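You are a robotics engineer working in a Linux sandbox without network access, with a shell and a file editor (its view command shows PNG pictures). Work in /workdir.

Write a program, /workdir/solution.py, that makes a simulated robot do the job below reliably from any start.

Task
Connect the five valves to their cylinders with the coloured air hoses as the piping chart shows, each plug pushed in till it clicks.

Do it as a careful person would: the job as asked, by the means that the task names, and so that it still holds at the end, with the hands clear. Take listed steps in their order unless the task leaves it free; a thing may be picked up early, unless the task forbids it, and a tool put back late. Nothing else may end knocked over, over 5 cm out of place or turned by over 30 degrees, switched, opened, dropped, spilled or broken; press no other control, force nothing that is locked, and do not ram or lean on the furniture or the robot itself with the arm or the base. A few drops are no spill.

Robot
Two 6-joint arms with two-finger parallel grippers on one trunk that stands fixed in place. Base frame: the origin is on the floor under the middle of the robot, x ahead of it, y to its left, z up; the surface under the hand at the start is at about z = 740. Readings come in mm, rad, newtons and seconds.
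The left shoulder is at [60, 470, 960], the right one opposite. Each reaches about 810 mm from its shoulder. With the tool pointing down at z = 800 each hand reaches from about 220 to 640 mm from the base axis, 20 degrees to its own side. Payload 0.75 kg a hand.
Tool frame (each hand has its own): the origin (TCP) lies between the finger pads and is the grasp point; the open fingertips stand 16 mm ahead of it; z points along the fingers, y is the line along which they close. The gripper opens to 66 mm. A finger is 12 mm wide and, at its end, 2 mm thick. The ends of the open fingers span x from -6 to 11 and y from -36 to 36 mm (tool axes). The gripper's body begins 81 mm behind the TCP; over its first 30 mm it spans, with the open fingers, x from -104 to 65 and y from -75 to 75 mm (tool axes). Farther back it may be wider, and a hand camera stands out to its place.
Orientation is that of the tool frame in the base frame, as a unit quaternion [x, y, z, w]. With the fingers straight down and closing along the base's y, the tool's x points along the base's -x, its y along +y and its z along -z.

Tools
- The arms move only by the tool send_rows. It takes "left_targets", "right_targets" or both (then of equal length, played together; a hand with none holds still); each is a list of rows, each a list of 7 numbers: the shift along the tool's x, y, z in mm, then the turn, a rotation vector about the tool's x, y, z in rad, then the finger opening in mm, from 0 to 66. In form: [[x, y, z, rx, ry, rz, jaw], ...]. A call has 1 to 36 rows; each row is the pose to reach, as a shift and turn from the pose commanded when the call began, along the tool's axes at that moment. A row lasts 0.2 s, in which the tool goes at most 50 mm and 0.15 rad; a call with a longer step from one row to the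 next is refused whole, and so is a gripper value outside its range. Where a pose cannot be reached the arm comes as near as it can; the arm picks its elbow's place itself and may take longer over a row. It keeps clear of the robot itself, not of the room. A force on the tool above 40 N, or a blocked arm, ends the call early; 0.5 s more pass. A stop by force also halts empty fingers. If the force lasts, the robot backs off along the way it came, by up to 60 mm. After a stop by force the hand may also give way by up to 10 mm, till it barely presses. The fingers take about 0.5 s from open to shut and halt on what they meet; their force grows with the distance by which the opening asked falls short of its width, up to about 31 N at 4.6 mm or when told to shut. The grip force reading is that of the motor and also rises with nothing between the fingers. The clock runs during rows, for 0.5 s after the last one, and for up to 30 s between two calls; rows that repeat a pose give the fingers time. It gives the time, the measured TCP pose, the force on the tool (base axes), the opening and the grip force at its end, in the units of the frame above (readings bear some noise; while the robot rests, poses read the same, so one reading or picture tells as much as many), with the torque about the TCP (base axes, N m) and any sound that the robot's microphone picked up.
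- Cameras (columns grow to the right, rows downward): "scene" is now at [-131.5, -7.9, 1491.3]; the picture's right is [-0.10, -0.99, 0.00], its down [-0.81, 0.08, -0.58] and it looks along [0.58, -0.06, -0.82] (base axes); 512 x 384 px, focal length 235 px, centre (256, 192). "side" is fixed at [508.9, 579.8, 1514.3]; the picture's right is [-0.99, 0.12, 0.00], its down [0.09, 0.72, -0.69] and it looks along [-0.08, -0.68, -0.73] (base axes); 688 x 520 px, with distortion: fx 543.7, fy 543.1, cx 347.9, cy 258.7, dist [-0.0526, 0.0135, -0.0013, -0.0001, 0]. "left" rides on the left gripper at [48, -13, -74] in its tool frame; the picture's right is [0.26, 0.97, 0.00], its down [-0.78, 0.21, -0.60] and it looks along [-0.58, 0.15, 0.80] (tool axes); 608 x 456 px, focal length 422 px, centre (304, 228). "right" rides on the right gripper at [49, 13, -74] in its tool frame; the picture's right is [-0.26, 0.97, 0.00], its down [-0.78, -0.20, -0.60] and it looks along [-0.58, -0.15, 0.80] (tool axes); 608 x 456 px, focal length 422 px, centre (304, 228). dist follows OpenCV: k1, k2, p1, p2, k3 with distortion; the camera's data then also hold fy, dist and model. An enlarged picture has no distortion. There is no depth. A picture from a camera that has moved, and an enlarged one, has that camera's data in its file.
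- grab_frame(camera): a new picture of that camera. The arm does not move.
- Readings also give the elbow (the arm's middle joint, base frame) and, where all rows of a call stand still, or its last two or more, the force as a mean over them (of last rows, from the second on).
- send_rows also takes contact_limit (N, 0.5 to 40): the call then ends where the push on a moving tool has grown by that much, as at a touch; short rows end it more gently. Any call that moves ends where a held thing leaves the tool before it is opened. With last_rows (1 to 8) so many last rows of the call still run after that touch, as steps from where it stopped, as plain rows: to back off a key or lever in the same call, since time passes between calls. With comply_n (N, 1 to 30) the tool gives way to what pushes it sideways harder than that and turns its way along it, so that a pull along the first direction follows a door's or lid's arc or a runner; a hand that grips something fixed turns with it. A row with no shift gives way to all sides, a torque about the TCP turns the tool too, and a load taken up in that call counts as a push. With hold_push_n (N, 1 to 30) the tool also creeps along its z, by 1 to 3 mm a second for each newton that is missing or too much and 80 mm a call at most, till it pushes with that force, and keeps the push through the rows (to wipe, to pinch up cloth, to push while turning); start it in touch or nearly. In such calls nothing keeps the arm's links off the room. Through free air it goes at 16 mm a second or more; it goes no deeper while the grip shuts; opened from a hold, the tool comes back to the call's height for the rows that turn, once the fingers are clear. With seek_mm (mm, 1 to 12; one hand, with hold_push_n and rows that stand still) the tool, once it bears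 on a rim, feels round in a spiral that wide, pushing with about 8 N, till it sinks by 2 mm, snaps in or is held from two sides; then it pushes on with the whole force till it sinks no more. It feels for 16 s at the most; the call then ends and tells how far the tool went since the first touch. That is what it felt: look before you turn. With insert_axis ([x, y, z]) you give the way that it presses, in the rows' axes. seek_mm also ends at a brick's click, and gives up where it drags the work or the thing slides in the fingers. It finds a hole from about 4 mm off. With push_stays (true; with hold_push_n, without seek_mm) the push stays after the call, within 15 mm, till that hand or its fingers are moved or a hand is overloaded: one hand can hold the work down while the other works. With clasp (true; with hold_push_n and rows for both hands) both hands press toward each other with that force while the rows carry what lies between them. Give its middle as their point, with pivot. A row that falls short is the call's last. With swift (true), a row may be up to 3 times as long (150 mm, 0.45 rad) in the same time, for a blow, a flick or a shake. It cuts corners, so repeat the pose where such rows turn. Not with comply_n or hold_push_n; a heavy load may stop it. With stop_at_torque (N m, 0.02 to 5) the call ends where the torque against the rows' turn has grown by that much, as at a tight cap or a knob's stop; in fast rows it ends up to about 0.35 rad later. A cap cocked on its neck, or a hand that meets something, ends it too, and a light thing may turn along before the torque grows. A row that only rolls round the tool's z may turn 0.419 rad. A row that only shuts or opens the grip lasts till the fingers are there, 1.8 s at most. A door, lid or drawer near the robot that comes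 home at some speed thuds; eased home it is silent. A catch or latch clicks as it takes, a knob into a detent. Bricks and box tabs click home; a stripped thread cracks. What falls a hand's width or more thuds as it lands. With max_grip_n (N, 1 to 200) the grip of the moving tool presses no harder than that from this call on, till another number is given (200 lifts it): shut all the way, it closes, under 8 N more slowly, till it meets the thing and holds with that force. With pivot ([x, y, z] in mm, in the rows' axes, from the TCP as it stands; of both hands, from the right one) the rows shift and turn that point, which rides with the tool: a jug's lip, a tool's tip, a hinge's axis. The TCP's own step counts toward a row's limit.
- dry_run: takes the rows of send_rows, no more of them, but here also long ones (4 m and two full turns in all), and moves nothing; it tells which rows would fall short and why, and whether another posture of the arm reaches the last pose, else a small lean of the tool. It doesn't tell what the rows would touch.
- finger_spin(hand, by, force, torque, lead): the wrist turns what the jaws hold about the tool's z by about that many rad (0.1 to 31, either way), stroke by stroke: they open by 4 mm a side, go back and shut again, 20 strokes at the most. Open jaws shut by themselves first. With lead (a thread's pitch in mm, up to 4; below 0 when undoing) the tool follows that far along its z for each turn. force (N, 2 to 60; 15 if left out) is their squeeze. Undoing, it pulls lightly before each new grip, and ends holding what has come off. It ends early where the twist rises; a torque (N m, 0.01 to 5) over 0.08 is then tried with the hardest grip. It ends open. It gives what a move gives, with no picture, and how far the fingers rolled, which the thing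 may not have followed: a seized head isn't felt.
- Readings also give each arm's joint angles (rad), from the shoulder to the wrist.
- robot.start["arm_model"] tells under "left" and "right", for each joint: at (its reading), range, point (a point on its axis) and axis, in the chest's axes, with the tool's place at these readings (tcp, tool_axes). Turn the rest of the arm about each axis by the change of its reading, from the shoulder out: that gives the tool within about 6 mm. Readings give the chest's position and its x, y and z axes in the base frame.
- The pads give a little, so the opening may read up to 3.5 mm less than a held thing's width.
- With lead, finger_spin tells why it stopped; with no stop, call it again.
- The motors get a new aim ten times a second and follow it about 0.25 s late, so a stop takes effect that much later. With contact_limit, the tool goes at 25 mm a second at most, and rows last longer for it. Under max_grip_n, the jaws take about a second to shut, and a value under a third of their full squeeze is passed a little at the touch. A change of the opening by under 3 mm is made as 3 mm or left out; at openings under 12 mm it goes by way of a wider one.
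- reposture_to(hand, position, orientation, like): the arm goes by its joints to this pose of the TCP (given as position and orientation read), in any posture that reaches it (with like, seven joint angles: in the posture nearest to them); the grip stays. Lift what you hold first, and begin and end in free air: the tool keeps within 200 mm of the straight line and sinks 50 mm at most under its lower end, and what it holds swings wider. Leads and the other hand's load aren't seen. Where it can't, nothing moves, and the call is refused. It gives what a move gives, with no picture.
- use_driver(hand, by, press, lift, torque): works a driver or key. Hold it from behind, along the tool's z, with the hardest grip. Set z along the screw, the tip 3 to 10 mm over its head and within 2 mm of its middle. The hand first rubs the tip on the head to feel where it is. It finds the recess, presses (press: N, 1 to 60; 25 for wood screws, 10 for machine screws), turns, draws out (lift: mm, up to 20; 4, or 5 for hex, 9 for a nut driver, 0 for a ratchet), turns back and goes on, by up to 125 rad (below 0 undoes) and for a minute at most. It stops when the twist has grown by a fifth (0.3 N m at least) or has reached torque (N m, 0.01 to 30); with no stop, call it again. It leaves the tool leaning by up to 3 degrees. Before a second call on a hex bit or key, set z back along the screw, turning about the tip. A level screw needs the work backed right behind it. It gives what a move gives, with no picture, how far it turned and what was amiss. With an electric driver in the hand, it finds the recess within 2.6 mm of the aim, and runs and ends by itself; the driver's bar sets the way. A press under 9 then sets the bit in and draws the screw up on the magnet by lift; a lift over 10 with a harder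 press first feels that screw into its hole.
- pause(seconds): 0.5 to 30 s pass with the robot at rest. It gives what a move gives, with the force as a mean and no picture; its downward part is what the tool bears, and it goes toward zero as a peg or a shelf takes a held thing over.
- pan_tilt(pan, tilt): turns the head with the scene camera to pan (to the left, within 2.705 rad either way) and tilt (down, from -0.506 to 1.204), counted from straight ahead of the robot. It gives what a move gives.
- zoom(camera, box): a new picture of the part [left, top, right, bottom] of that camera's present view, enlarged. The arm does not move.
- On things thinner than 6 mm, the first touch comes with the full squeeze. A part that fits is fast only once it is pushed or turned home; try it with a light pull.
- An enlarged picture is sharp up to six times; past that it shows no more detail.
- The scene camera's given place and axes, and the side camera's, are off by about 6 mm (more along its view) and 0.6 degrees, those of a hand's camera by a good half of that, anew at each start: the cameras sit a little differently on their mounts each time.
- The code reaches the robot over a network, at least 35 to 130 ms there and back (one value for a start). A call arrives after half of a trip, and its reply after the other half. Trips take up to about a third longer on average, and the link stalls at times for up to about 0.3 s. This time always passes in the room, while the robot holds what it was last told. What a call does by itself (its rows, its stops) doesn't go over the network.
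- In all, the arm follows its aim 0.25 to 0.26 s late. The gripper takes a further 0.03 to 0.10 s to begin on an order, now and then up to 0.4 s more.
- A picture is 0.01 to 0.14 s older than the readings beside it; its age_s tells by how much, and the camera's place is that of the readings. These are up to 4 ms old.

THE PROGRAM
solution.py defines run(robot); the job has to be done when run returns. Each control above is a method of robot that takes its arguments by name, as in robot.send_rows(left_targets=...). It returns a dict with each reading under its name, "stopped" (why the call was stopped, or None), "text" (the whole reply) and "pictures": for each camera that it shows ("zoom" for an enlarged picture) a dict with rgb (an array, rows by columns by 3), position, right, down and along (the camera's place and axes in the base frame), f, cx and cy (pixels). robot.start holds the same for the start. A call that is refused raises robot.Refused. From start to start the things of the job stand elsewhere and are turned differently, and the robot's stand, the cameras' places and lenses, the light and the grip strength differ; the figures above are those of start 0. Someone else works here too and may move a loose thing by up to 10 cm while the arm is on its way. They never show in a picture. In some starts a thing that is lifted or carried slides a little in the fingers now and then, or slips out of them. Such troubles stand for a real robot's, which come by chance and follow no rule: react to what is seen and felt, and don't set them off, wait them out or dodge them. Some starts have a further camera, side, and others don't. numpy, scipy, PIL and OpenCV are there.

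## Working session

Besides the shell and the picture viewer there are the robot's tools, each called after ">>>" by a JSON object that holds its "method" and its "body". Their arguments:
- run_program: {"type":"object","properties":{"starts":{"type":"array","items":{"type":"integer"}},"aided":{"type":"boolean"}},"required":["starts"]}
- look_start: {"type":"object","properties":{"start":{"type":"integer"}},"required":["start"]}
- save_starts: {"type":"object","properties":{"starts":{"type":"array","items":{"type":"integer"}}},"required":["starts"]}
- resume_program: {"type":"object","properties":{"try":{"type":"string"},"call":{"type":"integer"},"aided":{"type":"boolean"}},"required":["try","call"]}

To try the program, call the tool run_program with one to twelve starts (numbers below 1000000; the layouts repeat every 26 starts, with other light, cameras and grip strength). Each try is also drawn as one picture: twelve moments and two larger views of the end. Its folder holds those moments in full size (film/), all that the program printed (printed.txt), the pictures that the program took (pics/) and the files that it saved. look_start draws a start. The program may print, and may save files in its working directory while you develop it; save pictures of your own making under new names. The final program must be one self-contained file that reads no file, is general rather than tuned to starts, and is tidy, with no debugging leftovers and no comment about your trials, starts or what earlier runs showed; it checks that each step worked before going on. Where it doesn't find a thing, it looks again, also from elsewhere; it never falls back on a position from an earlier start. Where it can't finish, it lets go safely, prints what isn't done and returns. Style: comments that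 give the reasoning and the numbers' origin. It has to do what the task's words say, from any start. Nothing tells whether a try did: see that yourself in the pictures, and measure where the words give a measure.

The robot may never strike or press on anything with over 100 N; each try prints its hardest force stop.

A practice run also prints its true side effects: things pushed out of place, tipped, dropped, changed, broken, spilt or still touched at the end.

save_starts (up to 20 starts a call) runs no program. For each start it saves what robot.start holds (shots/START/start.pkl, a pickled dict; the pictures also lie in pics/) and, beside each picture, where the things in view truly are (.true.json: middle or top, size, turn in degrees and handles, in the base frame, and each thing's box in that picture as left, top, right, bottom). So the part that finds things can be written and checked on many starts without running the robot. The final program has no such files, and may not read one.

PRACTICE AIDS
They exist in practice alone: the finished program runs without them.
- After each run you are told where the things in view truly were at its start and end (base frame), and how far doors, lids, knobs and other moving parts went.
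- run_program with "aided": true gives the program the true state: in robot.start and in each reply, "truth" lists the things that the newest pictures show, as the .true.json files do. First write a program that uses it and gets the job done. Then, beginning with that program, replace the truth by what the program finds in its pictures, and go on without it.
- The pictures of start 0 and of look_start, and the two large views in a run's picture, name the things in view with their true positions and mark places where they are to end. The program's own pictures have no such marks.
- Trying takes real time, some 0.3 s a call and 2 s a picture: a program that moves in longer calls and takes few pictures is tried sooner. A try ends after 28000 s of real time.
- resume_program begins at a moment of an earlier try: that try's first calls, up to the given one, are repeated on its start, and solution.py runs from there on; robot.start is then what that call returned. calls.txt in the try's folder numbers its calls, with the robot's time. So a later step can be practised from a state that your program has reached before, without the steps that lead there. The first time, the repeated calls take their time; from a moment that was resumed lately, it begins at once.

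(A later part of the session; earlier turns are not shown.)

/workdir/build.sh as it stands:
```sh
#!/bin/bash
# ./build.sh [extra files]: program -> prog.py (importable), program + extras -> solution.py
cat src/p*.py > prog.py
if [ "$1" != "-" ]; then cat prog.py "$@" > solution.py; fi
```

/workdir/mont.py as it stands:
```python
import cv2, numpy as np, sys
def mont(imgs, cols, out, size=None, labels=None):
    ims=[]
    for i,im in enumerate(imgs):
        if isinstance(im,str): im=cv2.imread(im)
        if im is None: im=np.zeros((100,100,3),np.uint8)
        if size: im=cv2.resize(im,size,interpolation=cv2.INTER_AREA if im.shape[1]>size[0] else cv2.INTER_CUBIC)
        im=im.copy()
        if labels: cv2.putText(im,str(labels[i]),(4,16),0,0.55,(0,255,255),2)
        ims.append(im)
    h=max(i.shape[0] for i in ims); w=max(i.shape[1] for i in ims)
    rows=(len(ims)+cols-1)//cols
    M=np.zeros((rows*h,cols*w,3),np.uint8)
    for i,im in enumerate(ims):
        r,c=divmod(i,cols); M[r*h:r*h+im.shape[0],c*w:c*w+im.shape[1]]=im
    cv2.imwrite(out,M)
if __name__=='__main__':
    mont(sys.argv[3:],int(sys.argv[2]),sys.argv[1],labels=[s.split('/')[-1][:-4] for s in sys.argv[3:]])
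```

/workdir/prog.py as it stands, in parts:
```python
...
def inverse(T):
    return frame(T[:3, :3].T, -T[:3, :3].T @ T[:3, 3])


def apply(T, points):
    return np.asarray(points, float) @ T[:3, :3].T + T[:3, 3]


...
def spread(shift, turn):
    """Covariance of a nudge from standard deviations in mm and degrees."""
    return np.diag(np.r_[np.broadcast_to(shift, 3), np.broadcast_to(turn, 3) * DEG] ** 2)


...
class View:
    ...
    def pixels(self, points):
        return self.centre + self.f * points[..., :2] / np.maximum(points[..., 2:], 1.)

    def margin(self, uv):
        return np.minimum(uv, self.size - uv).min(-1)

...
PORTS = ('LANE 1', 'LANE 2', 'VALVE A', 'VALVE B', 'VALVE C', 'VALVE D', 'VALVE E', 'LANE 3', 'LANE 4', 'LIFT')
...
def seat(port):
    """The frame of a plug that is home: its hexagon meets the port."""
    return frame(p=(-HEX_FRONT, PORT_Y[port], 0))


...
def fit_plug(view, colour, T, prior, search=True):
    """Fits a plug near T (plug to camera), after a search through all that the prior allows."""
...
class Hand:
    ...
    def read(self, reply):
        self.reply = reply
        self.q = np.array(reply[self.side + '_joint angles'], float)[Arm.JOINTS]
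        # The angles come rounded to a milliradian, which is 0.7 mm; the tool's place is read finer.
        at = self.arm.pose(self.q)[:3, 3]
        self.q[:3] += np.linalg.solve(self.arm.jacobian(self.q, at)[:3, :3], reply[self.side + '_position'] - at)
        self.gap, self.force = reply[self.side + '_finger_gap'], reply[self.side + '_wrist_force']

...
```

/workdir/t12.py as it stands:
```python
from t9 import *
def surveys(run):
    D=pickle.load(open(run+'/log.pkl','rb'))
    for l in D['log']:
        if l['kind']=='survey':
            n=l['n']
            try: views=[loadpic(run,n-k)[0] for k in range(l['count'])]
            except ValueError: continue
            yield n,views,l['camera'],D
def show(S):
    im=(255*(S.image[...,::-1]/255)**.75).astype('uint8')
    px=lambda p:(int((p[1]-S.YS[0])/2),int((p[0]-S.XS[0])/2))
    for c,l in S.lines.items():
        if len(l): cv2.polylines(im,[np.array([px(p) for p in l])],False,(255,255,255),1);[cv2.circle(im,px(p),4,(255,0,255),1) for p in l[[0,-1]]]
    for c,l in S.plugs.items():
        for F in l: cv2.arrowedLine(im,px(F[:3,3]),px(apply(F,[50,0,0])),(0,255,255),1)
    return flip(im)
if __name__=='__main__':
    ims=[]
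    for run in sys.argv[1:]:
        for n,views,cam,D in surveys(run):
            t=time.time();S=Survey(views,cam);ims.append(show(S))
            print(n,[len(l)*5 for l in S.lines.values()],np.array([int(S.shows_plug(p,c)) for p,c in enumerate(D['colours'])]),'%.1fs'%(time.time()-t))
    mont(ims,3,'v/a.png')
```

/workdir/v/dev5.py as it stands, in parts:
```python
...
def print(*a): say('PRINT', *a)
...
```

```bash
cd /workdir && python3 mont.py v/a.png 2 runs/036_start169/d0484_survey.jpg runs/036_start169/d0488_spot.jpg runs/036_start169/d0513_survey.jpg runs/036_start169/d0521_survey.jpg; ls runs/036_start169/pics | head; cat src/dev.py | head -120
```

```text
000_left.json
000_left.png
000_right.json
000_right.png
000_scene.json
000_scene.png
000_side.json
000_side.png
004_scene.json
004_scene.png


# ================= DEV LOGGING (not part of the final program)
import pickle, time, traceback, os
np.set_printoptions(precision=1, suppress=True, linewidth=220)
LOG = []; T0 = time.time(); STATE = dict(n=0, truth=None, t=0, k=0, out=[])
def say(*a):
    STATE['out'].append('[%d %.0fs] ' % (STATE['n'], STATE['t']) + ' '.join(str(x) for x in a))
class Spy:
    def __init__(s, robot): s.r = robot; s.start = robot.start; s.Refused = robot.Refused
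    def __getattr__(s, name):
        def call(**k):
            r = getattr(s.r, name)(**k); STATE['n'] += 1; STATE['t'] = r.get('time_s', STATE['t'])
            if r.get('truth'): STATE['truth'] = r['truth']
            if r['stopped']: say('STOPPED', r['stopped'][:200])
            for l in r['text'].split('\n'):
                if 'heard' in l: say(l)
            return r
        return call
def _img(view, k=1):
    im = (255 * (np.clip(view.rgb[..., ::-1], 0, 255) / 255.) ** .7).astype('uint8')
    return cv2.resize(im, None, fx=k, fy=k, interpolation=cv2.INTER_CUBIC)
def _draw(view, model, T, im, k=1):
    E, uv, n, sc = project_edges(view, model(inverse(T)[:3, 3]), T)
    if len(E):
        d, f = find_edges(view, E, uv, n, 2); good = f & (abs(d) < 2.5 * np.hypot(E[ACCURACY] * sc, .25))
        for p, g in zip(uv, good): cv2.circle(im, tuple(int(v * 16) for v in p * k - .5), 12, (255, 255, 0) if g else (0, 0, 255), -1, cv2.LINE_AA, 4)
def _save(tag, im, flip=True):
    im = np.ascontiguousarray(im[::-1, ::-1]) if flip else im
    cv2.imwrite('d%04d_%s.jpg' % (STATE['n'], tag), im, [1, 88])
def _patch(owner, name, after=None, before=None):
    old = getattr(owner, name) if owner else globals()[name]
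    def new(*a, **k):
        if before: before(*a, **k)
        out = old(*a, **k)
        if after: after(out, *a, **k)
        return out
    setattr(owner, name, new) if owner else globals().__setitem__(name, new)
def _true(colour, near, hand):
    best = None
    for t in STATE['truth'] or []:
        if t['name'] == colour + ' hose plug':
            p = apply(inverse(hand.rack @ nudge(hand.errors[8:14])), t['centre'])
            if best is None or np.linalg.norm(p - near) < np.linalg.norm(best - near): best = p
    return None if best is None else best - near
_lastfit = {}
def _fit_plug(fit, view, colour, T, prior, search=True):
    _lastfit['plug'] = (view, colour, fit, view.hidden.copy())
    if search: say('    search share %.2f x' % fit.share, fit.x[:3], fit.x[3:] / DEG)
    LOG.append(dict(kind='plugfit', n=STATE['n'], colour=colour, T=T, prior=prior, search=search, pose=fit.pose, share=fit.share, f=view.f))
_patch(None, 'fit_plug', _fit_plug)
def _plugpic(im=None, T=None):
    view, colour, fit, hidden = _lastfit['plug']; h, view.hidden = view.hidden, hidden
    im = _img(view) if im is None else im
    _draw(view, lambda e: plug_edges(e, colour), fit.pose if T is None else T, im); view.hidden = h
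    return im
def _desc(T): return '%s yaw %.0f pitch %.1f' % (T[:3, 3], heading(T) / DEG, np.arcsin(T[2, 0]) / DEG)
_old_spot = Job.spot
def _spot(hand, step, expected, doubt):
    plug = _old_spot(hand, step, expected, doubt)
    if plug is None: say(' spot NONE')
    else: say(' spot', _desc(plug), 'moved', plug[:3, 3] - expected[:3, 3])
    if not step.bare: _save('spot', _plugpic())
    return plug
Job.spot = staticmethod(_spot)
def _hose(F, view, colour, T):
    im = _img(view)
    for G, c in ((T, (0, 0, 255)), (F, (255, 255, 0))):
        if G is not None: cv2.polylines(im, [view.pixels(apply(G, [[-18, 0, 0], [18, 0, 0]])).astype(int)], False, c, 1)
    _save('spot', im)
_patch(None, 'find_hose', _hose)
def _held(held): return 'held %s lean %.1f skew %.1f' % (apply(held, GRIP * X), np.arctan2(held[2, 0], -held[0, 0]) / DEG, np.arcsin(held[1, 0]) / DEG)
_patch(Job, 'take', lambda out, job, s: say(' took gap', s.hand.gap, _held(s.hand.held)), lambda job, s: say('TAKE', s.hand.side, s.colour, PORTS[s.port], _desc(s.handle), 'lean %.0f roll %.0f' % (s.grip.lean / DEG, s.grip.roll / DEG), 'back' * s.grip.backward, 'BARE' * bool(s.bare), 'crowd %.2f cost %.0f' % (job.crowding(s.colour, s.handle), s.cost)) or STATE.update(k=STATE['k'] + 1))
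_patch(Job, 'grasp', None, lambda job, s: s.port is None and say('PIN', s.hand.side, s.colour, _desc(s.handle), 'lean %.0f roll %.0f' % (s.grip.lean / DEG, s.grip.roll / DEG), 'BARE' * bool(s.bare), 'cost %.0f' % s.cost))
_patch(Job, 'lay_down', None, lambda job, s, place, via=(): (STATE.pop('port', None), say('LAY', _desc(place), 'SWING' * bool(via))))
def _feel(out, job, hand, view, colour, search):
    if 'felt' not in STATE: say(' felt', _held(hand.held), 'share %.2f' % hand.clarity); _save('took', _plugpic(None, hand.mount @ hand.held)); STATE['felt'] = 1
_patch(Job, 'feel', _feel)
def _sight(out, hand, view, y, wide=0):
    im = _img(view); _draw(view, rack_edges, hand.to_camera(), im); _lastfit['rack'] = im
    if wide: say(' sight', hand.side, out is not None, numbers(hand.fix)[:3], numbers(hand.fix)[3:] / DEG); _save('cal', im)
_patch(Hand, 'sight_rack', _sight)
def _align(out, job, hand, colour, port, search=False, wide=0):
    P = hand.pose() @ hand.held; at = frame(p=PORT_Y[port] * Y); fx = numbers(inverse(at) @ hand.fix @ at)
    say('  align tip', job.tip(hand, port), 'dir %.1f %.1f' % (heading(P) / DEG, np.arcsin(P[2, 0]) / DEG), _held(hand.held), 'share %.2f' % _lastfit['plug'][2].share, 'rack', out is not None, 'fix', fx[:3], fx[3:] / DEG)
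    _save('align', _plugpic(_lastfit['rack'], hand.mount @ hand.held)); STATE['port'] = port
_patch(Job, 'align', _align)
_patch(Job, 'plug_in', lambda *a: say('SEATED'), lambda job, s: (say('PLUG', s.colour, PORTS[s.port], np.round((port_roll(s.hand, s.hand.held, s.port) or (0, 0))[1] / DEG), 'far', s.far), STATE.pop('port', None), STATE.pop('felt', None)))
_patch(Job, 'push', lambda out, job, hand, port, *a: say('  push', job.robot.clicks > len(job.seated), 'f', STATE.get('lastf'), 'depth %.1f' % job.tip(hand, port)[0], 'lag0 %.0f' % (1e3 * (hand.aim - hand.q)[0])), lambda job, hand, port, *a: say('  touch', job.tip(hand, port)))
_patch(Hand, 'press', None, lambda hand, T, lead, force, at: STATE.update(force=force[0], lastf=force[0]))
def _sent(out, hand, aims):
    LOG.append(dict(kind='move', n=STATE['n'], side=hand.side, q=hand.q, aim=hand.aim, pose=hand.pose(), gap=hand.gap, F=hand.reply[hand.side + '_wrist_force']))
    if 'port' in STATE and hand.held is not None:
        P = hand.pose() @ hand.held
        say('     tip', Job.tip(hand, STATE['port']), 'dir %.1f %.1f' % (heading(P) / DEG, np.arcsin(P[2, 0]) / DEG), 'f', STATE.pop('force', ''), 'F', np.array(hand.reply[hand.side + '_wrist_force']), 'lag', np.round((hand.aim - hand.q) * 1e3).astype(int))
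_patch(Hand, 'send', _sent)
def _survey(out, S, views, camera):
    STATE.pop('port', None)
    im = (255 * (S.image[..., ::-1] / 255) ** .75).astype('uint8')
    cv2.drawContours(im, cv2.findContours(np.uint8(S.open), cv2.RETR_LIST, cv2.CHAIN_APPROX_NONE)[0], -1, (255, 0, 255), 1)
    px = lambda p: (int((p[1] - S.YS[0]) / 2), int((p[0] - S.XS[0]) / 2))
    for c, l in S.lines.items():
        if len(l): [cv2.circle(im, px(p), 4, (255, 255, 255), 1) for p in l[[0, -1]]]
    for c, l in S.plugs.items():
        for F in l: cv2.arrowedLine(im, px(F[:3, 3]), px(apply(F, [50, 0, 0])), (255, 255, 255), 1)
    _save('survey', im); LOG.append(dict(kind='survey', n=STATE['n'], camera=camera, count=len(views), truth=STATE['truth']))
_patch(Survey, '__init__', _survey)
_print = print
def print(*a): say('PRINT', *a)
def run(robot):
    job = Job(Spy(robot))
    try:
        if 'RESUME' in globals(): RESUME(job)
        job.work()
    except Exception: say(traceback.format_exc()); _print(traceback.format_exc()[-500:])
    _print('seated', len(job.seated), 'steps', STATE['k'], 'cpu %.0f' % time.process_time(), 'real %.0f' % (time.time() - T0))
    open('dev.txt', 'w').write('\n'.join(STATE['out']) + '\n')
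    pickle.dump(dict(log=LOG, colours=job.colours, hands=[dict(side=h.side, rack=h.rack, mount=h.mount, errors=h.errors) for h in job.hands]), open('log.pkl', 'wb'))
_old_travel = travel
def travel(hand, goal, survey, held=None, pace=1.):
```

View /workdir/v/a.png

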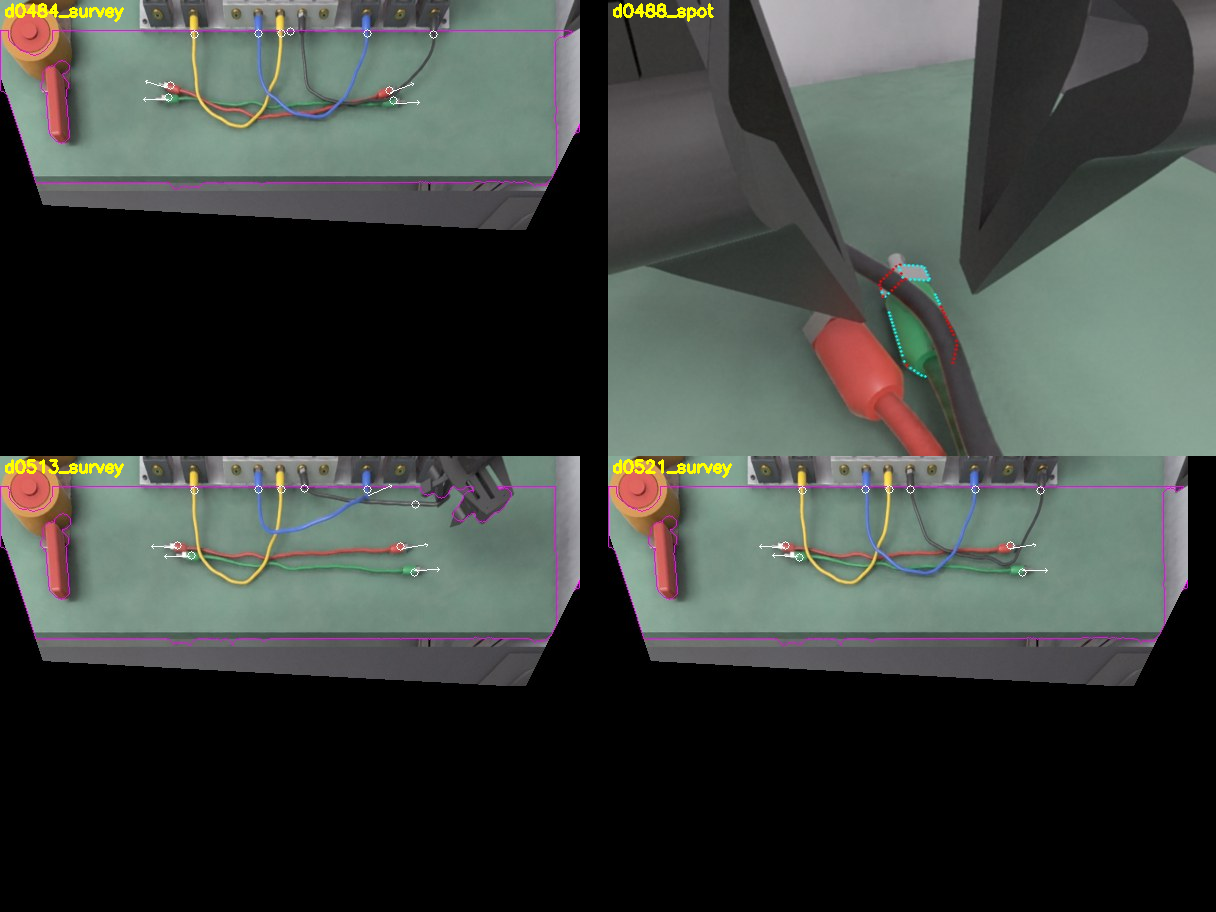

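```bash
cd /workdir && ls runs/036_start169/pics | tail -12; ls runs/036_start169/pics | wc -l; ls runs/036_start169/pics | grep -n "^48[0-9]\|^52[01]"; cat t13.py | head -40; ls runs/035_start148 | grep -v jpg
```

```text
766_left.json
766_left.png
771_left.json
771_left.png
774_left.json
774_left.png
793_zoom.json
793_zoom.png
794_zoom.json
794_zoom.png
795_zoom.json
795_zoom.png
318
from t12 import *
import sys,prog
def mkjob(run,D):
    class R: start=pickle.load(open('shots/%d/start.pkl'%(int(run.split('start')[1])%26),'rb'));Refused=Exception
    j=Job(R);j.colours=D['colours']
    for h,d in zip(j.hands,D['hands']): h.rack,h.mount,h.errors=d['rack'],d['mount'],d['errors']
    return j
def desc(s):
    d=lambda T:'%s %.0f'%(np.round(T[:2,3]),heading(T)/DEG)
    return s and '%s %s %s cost %.0f %s lean %.0f roll %.0f %s %s %s'%(s.colour,PORTS[s.port],s.hand.side,s.cost,d(s.handle),s.grip.lean/DEG,s.grip.roll/DEG,'back'*s.grip.backward,'BARE'*bool(s.bare),('' if s.far is None else 'far %s'%s.far[:2]) if s.place is None else '-> '+d(s.place)+' SWING'*bool(s.via))+(' PIN %s %s bare %s c%.0f'%(s.pin.colour,d(s.pin.handle),s.pin.bare,s.pin.cost) if s.pin else '')
def setup(run,n,views,cam,D):
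    j=mkjob(run,D);j.survey=S=Survey(views,cam);j.seated={p for p,c in enumerate(D['colours']) if S.shows_plug(p,c)}
    for p in list(j.seated):
        l=S.lines[D['colours'][p]]
        if not len(l) or np.linalg.norm(l[[0,-1],:2]-(0,PORT_Y[p]),axis=1).min()>35: j.seated.discard(p)
    return j
if __name__=='__main__':
    run=sys.argv[1];want=list(map(int,sys.argv[2:]))
    for n,views,cam,D in surveys(run):
        if want and n not in want: continue
        j=setup(run,n,views,cam,D)
        if want:
            old=j.step_for
            def spy(goal,ends,extra=0):
                s=old(goal,ends,extra);print('     ',goal.colour,PORTS[goal.port],[(round(w[0]),w[1].side[0]) for w in goal.ways],'|',desc(s));return s
            j.step_for=spy
        t=time.time();s=j.next_step();print(n,desc(s),'%.1fs'%(time.time()-t))
calls.txt
dev.txt
film
film.png
log.pkl
pics
printed.txt
solution.py
```

```bash
cd /workdir && cat t12.py; ./build.sh -; cat > t40.py <<'EOF'
from t12 import *
import sys
run=sys.argv[1]; want=list(map(int,sys.argv[2:]))
rows=[]
for n,views,cam,D in surveys(run):
    if n not in want: continue
    T=inverse(cam); tiles=[]
    for p in range(10):
        P=apply(T@seat(p),[[0,0,0]])
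        v=max(views,key=lambda v:v.margin(v.pixels(P)).min())
        uv=v.pixels(P)[0]
        M=np.array([[1/3,0,uv[0]-.5-20],[0,1/3,uv[1]-.5-35]])
        im=cv2.warpAffine(np.uint8(np.clip(255*(v.rgb[...,::-1]/255)**.7,0,255)),M,(120,210),flags=cv2.WARP_INVERSE_MAP|cv2.INTER_CUBIC)
        tiles.append(im)
    print(n,v.f,v.size,np.linalg.norm(P))
    rows.append(np.hstack(tiles))
cv2.imwrite('v/a.png',np.vstack(rows))
EOF
python3 t40.py runs/036_start169 484 521 795
```

```text
from t9 import *
def surveys(run):
    D=pickle.load(open(run+'/log.pkl','rb'))
    for l in D['log']:
        if l['kind']=='survey':
            n=l['n']
            try: views=[loadpic(run,n-k)[0] for k in range(l['count'])]
            except ValueError: continue
            yield n,views,l['camera'],D
def show(S):
    im=(255*(S.image[...,::-1]/255)**.75).astype('uint8')
    px=lambda p:(int((p[1]-S.YS[0])/2),int((p[0]-S.XS[0])/2))
    for c,l in S.lines.items():
        if len(l): cv2.polylines(im,[np.array([px(p) for p in l])],False,(255,255,255),1);[cv2.circle(im,px(p),4,(255,0,255),1) for p in l[[0,-1]]]
    for c,l in S.plugs.items():
        for F in l: cv2.arrowedLine(im,px(F[:3,3]),px(apply(F,[50,0,0])),(0,255,255),1)
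    return flip(im)
if __name__=='__main__':
    ims=[]
    for run in sys.argv[1:]:
        for n,views,cam,D in surveys(run):
            t=time.time();S=Survey(views,cam);ims.append(show(S))
            print(n,[len(l)*5 for l in S.lines.values()],np.array([int(S.shows_plug(p,c)) for p,c in enumerate(D['colours'])]),'%.1fs'%(time.time()-t))
    mont(ims,3,'v/a.png')
484 780.8 [512 384] 1027.6121500347072
521 780.8 [512 384] 1027.6121500347072
```

View /workdir/v/a.png

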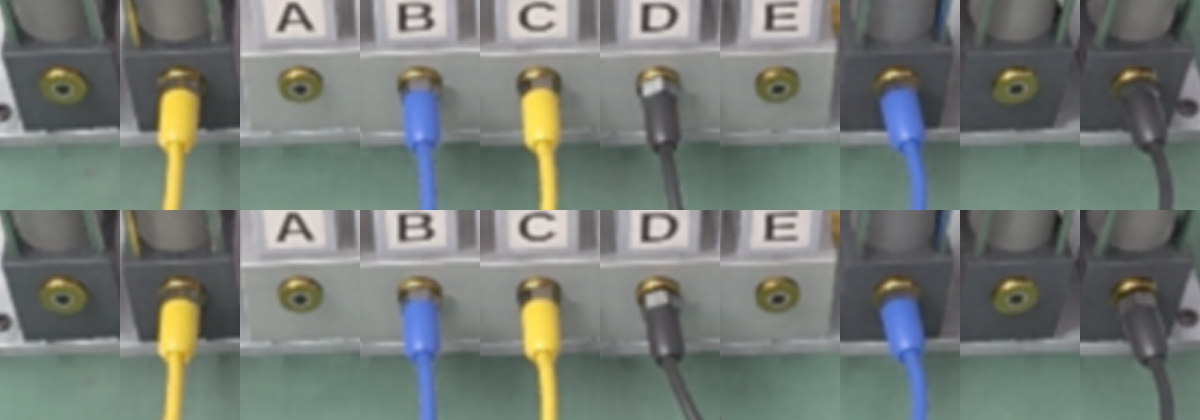

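```bash
cd /workdir && cat > t41.py <<'EOF'
from t12 import *
import sys,glob
def depth(views,cam,p,colour):
    T=inverse(cam)@seat(p)
    v=max(views,key=lambda v:v.margin(v.pixels(T[None,:3,3])).min())
    fit=fit_plug(v,colour,T,spread([2.5,.4,.3],[40,.5,.5]))
    return fit.x[0],fit.share
for run in sys.argv[1:]:
    S=list(surveys(run))
    n,views,cam,D=S[-1]
    t=time.time()
    r=np.array([depth(views,cam,p,c) for p,c in enumerate(D['colours'])])
    print(run[5:],n,' '.join('%5.1f'%x for x in r[:,0]),'|',' '.join('%2d'%(x*100) for x in r[:,1]),'%.1fs'%(time.time()-t))
EOF
python3 t41.py runs/036_start* runs/035_start*
```

```text
036_start156 670  -0.0  -0.3  -0.3  -0.5   0.2   0.1  -0.4  -0.1  -0.2   0.4 | 76 72 68 78 70 74 51 74 80 51 2.0s
036_start157 606   0.0  -0.1   0.2  -0.2  -0.0  -0.2  -0.9  -0.2  -0.3   0.3 | 69 75 80 80 76 73 59 78 85 70 1.5s
036_start158 644  -0.1  -0.3  -0.4  -0.4  -0.4  -0.3  -0.4  -1.8  -1.2  -0.4 | 83 75 79 76 75 73 63 60 73 67 1.5s
036_start159 589  -0.2  -0.6  -0.0  -0.5  -0.4  -0.1  -0.1   0.1  -0.0   0.1 | 76 74 73 74 79 77 55 82 73 61 1.5s
036_start160 732  -0.4  -0.4  -0.3  -0.2  -0.4  -0.2  -0.2  -0.2  -0.0  -0.0 | 81 84 79 75 75 75 55 73 85 61 1.5s
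036_start164 742  -0.0  -0.2  -0.1  -0.1  -0.0   0.0  -0.5  -0.1  -0.5  -0.0 | 73 76 76 54 68 84 56 75 82 54 1.4s
036_start166 583  -0.2  -0.1  -2.0  -0.6  -0.4  -0.2  -0.2  -0.3  -0.5  -0.2 | 73 74 68 80 73 80 53 74 77 56 1.1s
036_start167 738  -0.5  -0.1  -0.4  -0.4  -0.4  -0.3  -0.3  -0.4  -0.5  -0.5 | 79 79 88 74 77 84 62 79 75 58 1.1s
036_start169 738  -0.1  -0.1  -0.4  -0.2  -0.5  -2.8  -0.7   0.1  -0.2  -3.0 | 78 74 75 67 75 77 66 82 76 69 1.1s
036_start170 670  -0.0  -0.3  -0.2  -0.2  -0.4   0.2  -0.2   0.0  -0.4  -0.1 | 74 65 60 79 83 76 57 75 83 62 1.1s
036_start171 667  -1.2  -0.0  -0.9  -0.7  -0.7  -0.2  -0.4  -0.2  -0.2   0.0 | 82 83 80 76 84 78 75 78 80 65 1.1s
036_start172 696  -0.1  -0.2  -0.1  -0.0  -0.4  -0.0  -0.4  -0.3  -0.4   0.1 | 78 76 84 70 78 73 63 82 79 70 1.1s
035_start135 836  -0.2  -0.3  -0.5  -0.2  -0.6  -0.2  -0.3  -0.4  -0.5  -0.2 | 76 81 64 74 74 75 74 79 77 62 1.1s
035_start136 559  -0.5  -0.5  -0.3  -0.2  -0.7  -1.3  -0.4  -0.3  -0.3  -0.3 | 85 76 71 75 74 72 79 77 70 67 1.6s
035_start137 664  -0.1  -0.1  -0.3   0.1  -0.4   0.0  -0.0  -1.1  -0.2   0.3 | 83 64 85 79 78 75 60 64 80 52 1.4s
035_start142 602  -0.2  -0.3  -0.8  -0.1  -0.6  -0.2  -0.4  -0.5  -0.3  -0.3 | 78 83 80 70 74 75 62 76 85 56 1.3s
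035_start148 704  -0.3  -0.1  -0.6   0.1  -0.5  -0.4  -0.7   0.2   0.1  -1.9 | 82 81 77 77 82 73 65 75 80 59 1.1s
035_start150 626  -0.2  -0.3  -0.6  -0.3  -1.0  -1.2  -1.1  -0.1  -0.8  -0.1 | 87 79 81 78 75 76 73 78 78 70 1.3s
035_start152 649  -0.1  -0.4  -0.6  -0.0  -0.4  -0.4  -0.7  -0.8  -0.9  -0.2 | 72 77 85 82 81 74 60 75 72 56 1.1s
035_start153 643  -0.3  -0.3  -0.3  -0.8  -0.7  -1.1  -0.4   0.0  -0.5  -0.2 | 80 83 74 69 80 79 60 79 85 64 1.1s
035_start161 742  -0.5  -0.3  -0.2  -0.8  -1.0  -0.4  -1.4  -0.7  -0.1  -0.5 | 80 83 72 80 71 73 67 79 82 60 1.2s
035_start165 662   0.1  -0.0  -0.3  -0.2   0.1  -0.1  -0.2  -0.8  -0.6   0.5 | 78 66 67 83 84 77 56 69 73 53 1.1s
035_start187 673  -0.4  -0.4  -0.5  -0.8  -0.5  -0.5  -0.3   0.3  -0.5  -0.6 | 80 75 76 79 76 73 59 80 83 61 1.1s
035_start213 703  -0.1  -0.3  -0.3  -0.6  -0.6  -0.3  -0.3   0.2  -0.5  -0.2 | 76 71 75 82 73 73 53 80 83 40 1.1s
```

```bash
cd /workdir && cat > t42.py <<'EOF'
from t12 import *
import sys,glob,re
def depth(views,cam,p,colour):
    T=inverse(cam)@seat(p)
    v=max(views,key=lambda v:v.margin(v.pixels(T[None,:3,3])).min())
    fit=fit_plug(v,colour,T,spread([2.5,.4,.3],[40,.5,.5]))
    return fit.x[0],fit.share
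for arg in sys.argv[1:]:
    run,p=arg.split(':');run='runs/'+run;p=int(p)
    L=open(run+'/dev.txt').read().split('\n')
    i=max(k for k,l in enumerate(L) if 'PLUG' in l and PORTS[p] in l)
    j=next(k for k in range(i,len(L)) if 'SEATED' in L[k])
    print('==',arg);print('\n'.join(l[:130] for l in L[j-7:j+1]))
    n0=int(L[j][1:].split()[0])
    print(' '.join('%d:%.1f'%(n,depth(views,cam,p,D['colours'][p])[0]) for n,views,cam,D in surveys(run) if n>n0))
EOF
python3 t42.py 036_start158:7 036_start158:8 036_start166:2 035_start148:9 035_start161:6 035_start136:5 036_start171:0 036_start169:5 036_start169:9
```

```text
== 036_start158:7
[633 943s]      tip [ 8.4  0.7 -0.1] dir 0.9 0.3 f 8.0 F [-14.9  -5.7   2.5] lag [-34 -13 -23  -9   2  -1]
[634 945s]      tip [ 9.5  0.6 -0.3] dir 1.2 0.1 f 11.0 F [-19.7  -5.4   3.6] lag [-45 -14 -25 -26   5  15]
[635 946s]      tip [10.7  0.8 -0.4] dir 1.0 0.3 f 14.0 F [-23.2  -4.7   3. ] lag [-58 -17 -29 -27   6   2]
[636 947s] heard: snap
[636 947s]      tip [12.9  0.7 -0.3] dir 1.5 0.6 f 14.0 F [-15.6  -1.4   0. ] lag [-56 -18 -31  -7   8  -7]
[636 947s]   push True f 14.0 depth 12.9 lag0 -56
[637 948s]      tip [13.   0.2 -0.3] dir 1.5 0.5 f  F [-2.8 -1.9  0.8] lag [  1 -18  -6  -6   1   5]
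[640 953s] SEATED
644:-1.8
== 036_start158:8
[160 257s]      tip [7.7 0.5 0.2] dir 0.8 0.2 f 8.0 F [-14.7  -3.5   1.4] lag [-25  -9 -27  -3   6  -8]
[161 259s]      tip [8.9 0.6 0.2] dir 1.1 0.3 f 11.0 F [-19.5  -4.4   2.5] lag [-34 -12 -31  -4   7  -8]
[162 260s]      tip [9.3 0.6 0.1] dir 0.9 0.3 f 11.0 F [-20.9  -4.1   6. ] lag [-35 -11 -34  -1   6 -15]
[163 261s] heard: snap
[163 261s]      tip [12.3  0.8  0.2] dir 1.5 0.5 f 14.0 F [-17.1  -1.8   0.4] lag [-40 -17 -32   3  11 -13]
[163 261s]   push True f 14.0 depth 12.3 lag0 -40
[164 262s]      tip [12.4  0.3  0.3] dir 1.3 0.4 f  F [-1.7 -1.1 -0.3] lag [  1 -16  -4 -12   1   7]
[167 267s] SEATED
171:0.3 193:0.2 247:-0.1 288:-0.0 377:-1.2 420:-0.9 471:-1.1 531:-1.2 602:-1.4 644:-1.2
== 036_start166:2
[343 521s]      tip [ 8.   0.5 -1. ] dir -0.1 0.0 f 8.0 F [-17.9   7.1   3.7] lag [-58 -15 -20 -34  -9   4]
[344 522s]      tip [ 8.6  0.7 -1. ] dir -0.2 0.1 f 11.0 F [-25.7  14.2   5.6] lag [-78 -17 -22 -45 -12   6]
[345 524s]      tip [ 8.9  0.8 -0.9] dir -0.4 0.2 f 14.0 F [-27.2  12.3   4.9] lag [-98 -17 -27 -54 -11   7]
[346 525s]      tip [ 9.6  0.8 -0.7] dir -0.6 0.5 f 17.0 F [-33.9  16.3   4.9] lag [-118  -20  -28  -61  -13    6]
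[347 526s] STOPPED stopped in row 3 (left hand): the force on the tool passed its limit at 40 N (the readings are from after the s
[347 526s] heard: snap
[348 527s]      tip [12.4 -1.1  0.1] dir -1.0 0.9 f 20.0 F [ 8.3 -7.7 -2.7] lag [  0 -21  -8  -3   0   0]
[351 531s] SEATED
355:-2.2 397:-2.1 447:-2.1 490:-2.1 542:-2.0 583:-2.0
== 035_start148:9
[400 585s]      tip [ 9.6  0.4 -0.2] dir 0.4 -0.0 f 11.0 F [-17.2  -2.6   4.5] lag [-14 -14 -28  -5  12  -9]
[401 586s]      tip [10.   0.3 -0.2] dir 0.7 -0.1 f 14.0 F [-22.2  -2.7   3. ] lag [-19 -15 -33 -16  15   5]
[402 588s]      tip [10.3  0.5 -0.1] dir 0.8 -0.1 f 17.0 F [-24.6  -2.7   1.7] lag [-24 -16 -39 -20  18   5]
[403 589s] heard: snap
[403 589s]      tip [14.1  0.7  0.3] dir 0.8 0.2 f 20.0 F [-21.7  -0.3  -1.7] lag [-25 -24 -34 -20  21   1]
[403 589s]   push True f 20.0 depth 14.1 lag0 -25
[404 590s]      tip [13.9  0.2  0.5] dir 0.2 0.5 f  F [-1.3 -0.5 -1.5] lag [ -6 -15  -5 -13  -9   0]
[407 594s] SEATED
411:0.1 433:-1.9 455:-1.7 506:-1.3 528:-1.8 606:-1.8 661:-1.8 704:-1.9
== 035_start161:6
[312 504s]      tip [ 7.2  0.8 -0.4] dir 0.8 0.1 f 8.0 F [-11.8  -3.6   0.5] lag [-38 -14 -17 -27  -3  13]
[313 506s]      tip [ 8.2  0.8 -0.6] dir 0.7 0.0 f 8.0 F [-18.2  -7.5   4.3] lag [-41 -11 -24 -26  -3   6]
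[314 507s]      tip [ 9.3  1.  -0.6] dir 0.8 0.1 f 11.0 F [-23.4 -10.    5.2] lag [-55 -13 -27 -34  -3   6]
[315 508s] heard: snap
[315 508s]      tip [12.7  0.6 -0.2] dir 1.2 0.4 f 14.0 F [-17.6  -4.4   0.1] lag [-63 -16 -30 -32   3   4]
[315 508s]   push True f 14.0 depth 12.7 lag0 -63
[316 509s]      tip [12.5  0.5 -0. ] dir 1.3 0.2 f  F [-1.2 -2.7 -1.4] lag [ -1 -19  -4 -11  -4  13]
[319 513s] SEATED
323:-1.5 390:-1.4 426:-1.4 488:-1.5 549:-1.4 570:-1.5 598:-1.5 629:-1.5 681:-1.5 742:-1.4
== 035_start136:5
[414 628s]      tip [ 9.2 -0.   0.2] dir 0.5 0.3 f 8.0 F [-18.5  -8.9   3.3] lag [-44 -18 -12 -36  -6  19]
[415 629s]      tip [ 9.3 -0.   0.2] dir 0.5 0.3 f 8.0 F [-19.5  -9.9   4.5] lag [-46 -16 -17 -33  -5  14]
[416 630s]      tip [ 9.8 -0.2  0.2] dir 0.9 0.3 f 11.0 F [-22.8  -9.7   2.9] lag [-60 -18 -20 -46  -6  22]
[417 631s] heard: snap
[417 631s]      tip [13.1 -0.4  0.5] dir 1.4 0.9 f 14.0 F [-17.4  -3.9   0.1] lag [-74 -24 -18 -42  -8  22]
[417 631s]   push True f 14.0 depth 13.1 lag0 -74
[418 632s]      tip [13.2 -0.1  0.4] dir 1.3 0.6 f  F [-6.  -5.4  1.5] lag [  2 -21  -2 -16  -3  12]
[421 637s] SEATED
425:-1.3 468:-1.3 517:-1.3 559:-1.3
== 036_start171:0
[250 378s]      tip [ 7.9  0.3 -0.1] dir -0.0 0.1 f 8.0 F [-19.1   7.2   5.3] lag [-34 -10 -26  -8   3 -15]
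[251 380s]      tip [ 8.1  0.  -0.7] dir -0.0 0.1 f 8.0 F [-18.5   5.8   6.6] lag [-37 -11 -27  -9   0 -15]
[252 381s]      tip [ 8.8  0.1 -1. ] dir -0.2 -0.0 f 11.0 F [-23.    6.8   7.4] lag [-48 -14 -28 -23   2  -4]
[253 382s] heard: snap
[253 382s]      tip [12.   0.7  0. ] dir -0.8 0.5 f 14.0 F [-17.4   2.4   3.4] lag [-55 -16 -33  -2   8 -16]
[253 382s]   push True f 14.0 depth 12.0 lag0 -55
[254 384s]      tip [12.2 -0.5 -0.3] dir -0.6 0.4 f  F [ 1.3 -2.5 -1. ] lag [ -1 -20  -1  -9   0   2]
[257 387s] SEATED
261:-1.3 297:-1.2 365:-1.3 433:-1.2 456:-1.2 514:-1.2 574:-1.2 625:-1.2 667:-1.2
== 036_start169:5
[305 468s]      tip [7.9 0.3 0. ] dir 0.3 0.4 f 8.0 F [-12.9  -4.3   3.7] lag [-50 -18 -18 -32   0   1]
[306 470s]      tip [8.8 0.3 0.2] dir 0.6 0.8 f 11.0 F [-21.2 -10.3   3.1] lag [-71 -22 -19 -34  -7   0]
[307 471s]      tip [ 9.5  0.5 -0.1] dir 0.8 0.8 f 14.0 F [-26.4 -12.6   2.5] lag [-89 -24 -21 -46  -8   3]
[308 472s] heard: snap
[308 472s]      tip [13.4  0.4 -0.1] dir 1.3 1.5 f 17.0 F [-22.9  -5.   -1.3] lag [-104  -29  -23  -42   -1   -1]
[308 472s]   push True f 17.0 depth 13.4 lag0 -104
[309 474s]      tip [13.3  0.4  0.1] dir 1.1 1.3 f  F [-6.9 -8.6  3. ] lag [  1 -21  -6 -10  -1   2]
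[312 478s] SEATED
316:-0.8 357:-0.5 407:-0.6 451:-0.5 484:-1.4 513:-2.4 521:-2.7 544:-2.9 595:-2.8 638:-2.8 694:-2.9 738:-2.8
== 036_start169:9
[346 521s]      tip [7.5 0.1 0.1] dir 0.4 0.3 f 8.0 F [-9.2 -0.1  1.7] lag [-16 -10 -20  -2  11  -7]
[347 522s]      tip [ 8.6 -0.   0.1] dir 0.3 0.2 f 8.0 F [-18.5  -3.    4.8] lag [-19  -6 -27   3   9 -16]
[348 524s]      tip [ 9.4  0.2 -0.1] dir 0.5 0.2 f 11.0 F [-22.   -4.3   7. ] lag [-27  -9 -30 -14   9  -3]
[349 525s] heard: snap
[349 525s]      tip [12.6  0.1  0. ] dir 0.4 0.3 f 14.0 F [-17.2  -1.7   0.8] lag [-31 -15 -27 -22  10   1]
[349 525s]   push True f 14.0 depth 12.6 lag0 -31
[350 526s]      tip [13.2  0.1  0. ] dir 0.1 0.3 f  F [-0.3  0.4  0.7] lag [  0 -17  -2 -10   2   3]
[353 530s] SEATED
357:-0.0 407:-0.1 451:0.0 484:-0.1 513:-0.0 521:-2.9 544:-2.9 595:-3.0 638:-3.0 694:-3.0 738:-3.0
```

```bash
cd /workdir && cat > t43.py <<'EOF'
from t12 import *
run='runs/036_start169'
for n,views,cam,D in surveys(run):
    if n==513:
        v=views[-1]; v2=views[0]
        ims=[cv2.resize(np.uint8(np.clip(255*(w.rgb[...,::-1]/255)**.55,0,255)),None,fx=2.4,fy=2.4,interpolation=cv2.INTER_CUBIC) for w in views]
        cv2.imwrite('v/a.png',ims[0]); cv2.imwrite('v/b.png',ims[-1])
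EOF
python3 t43.py
```

```text
(no output)
```

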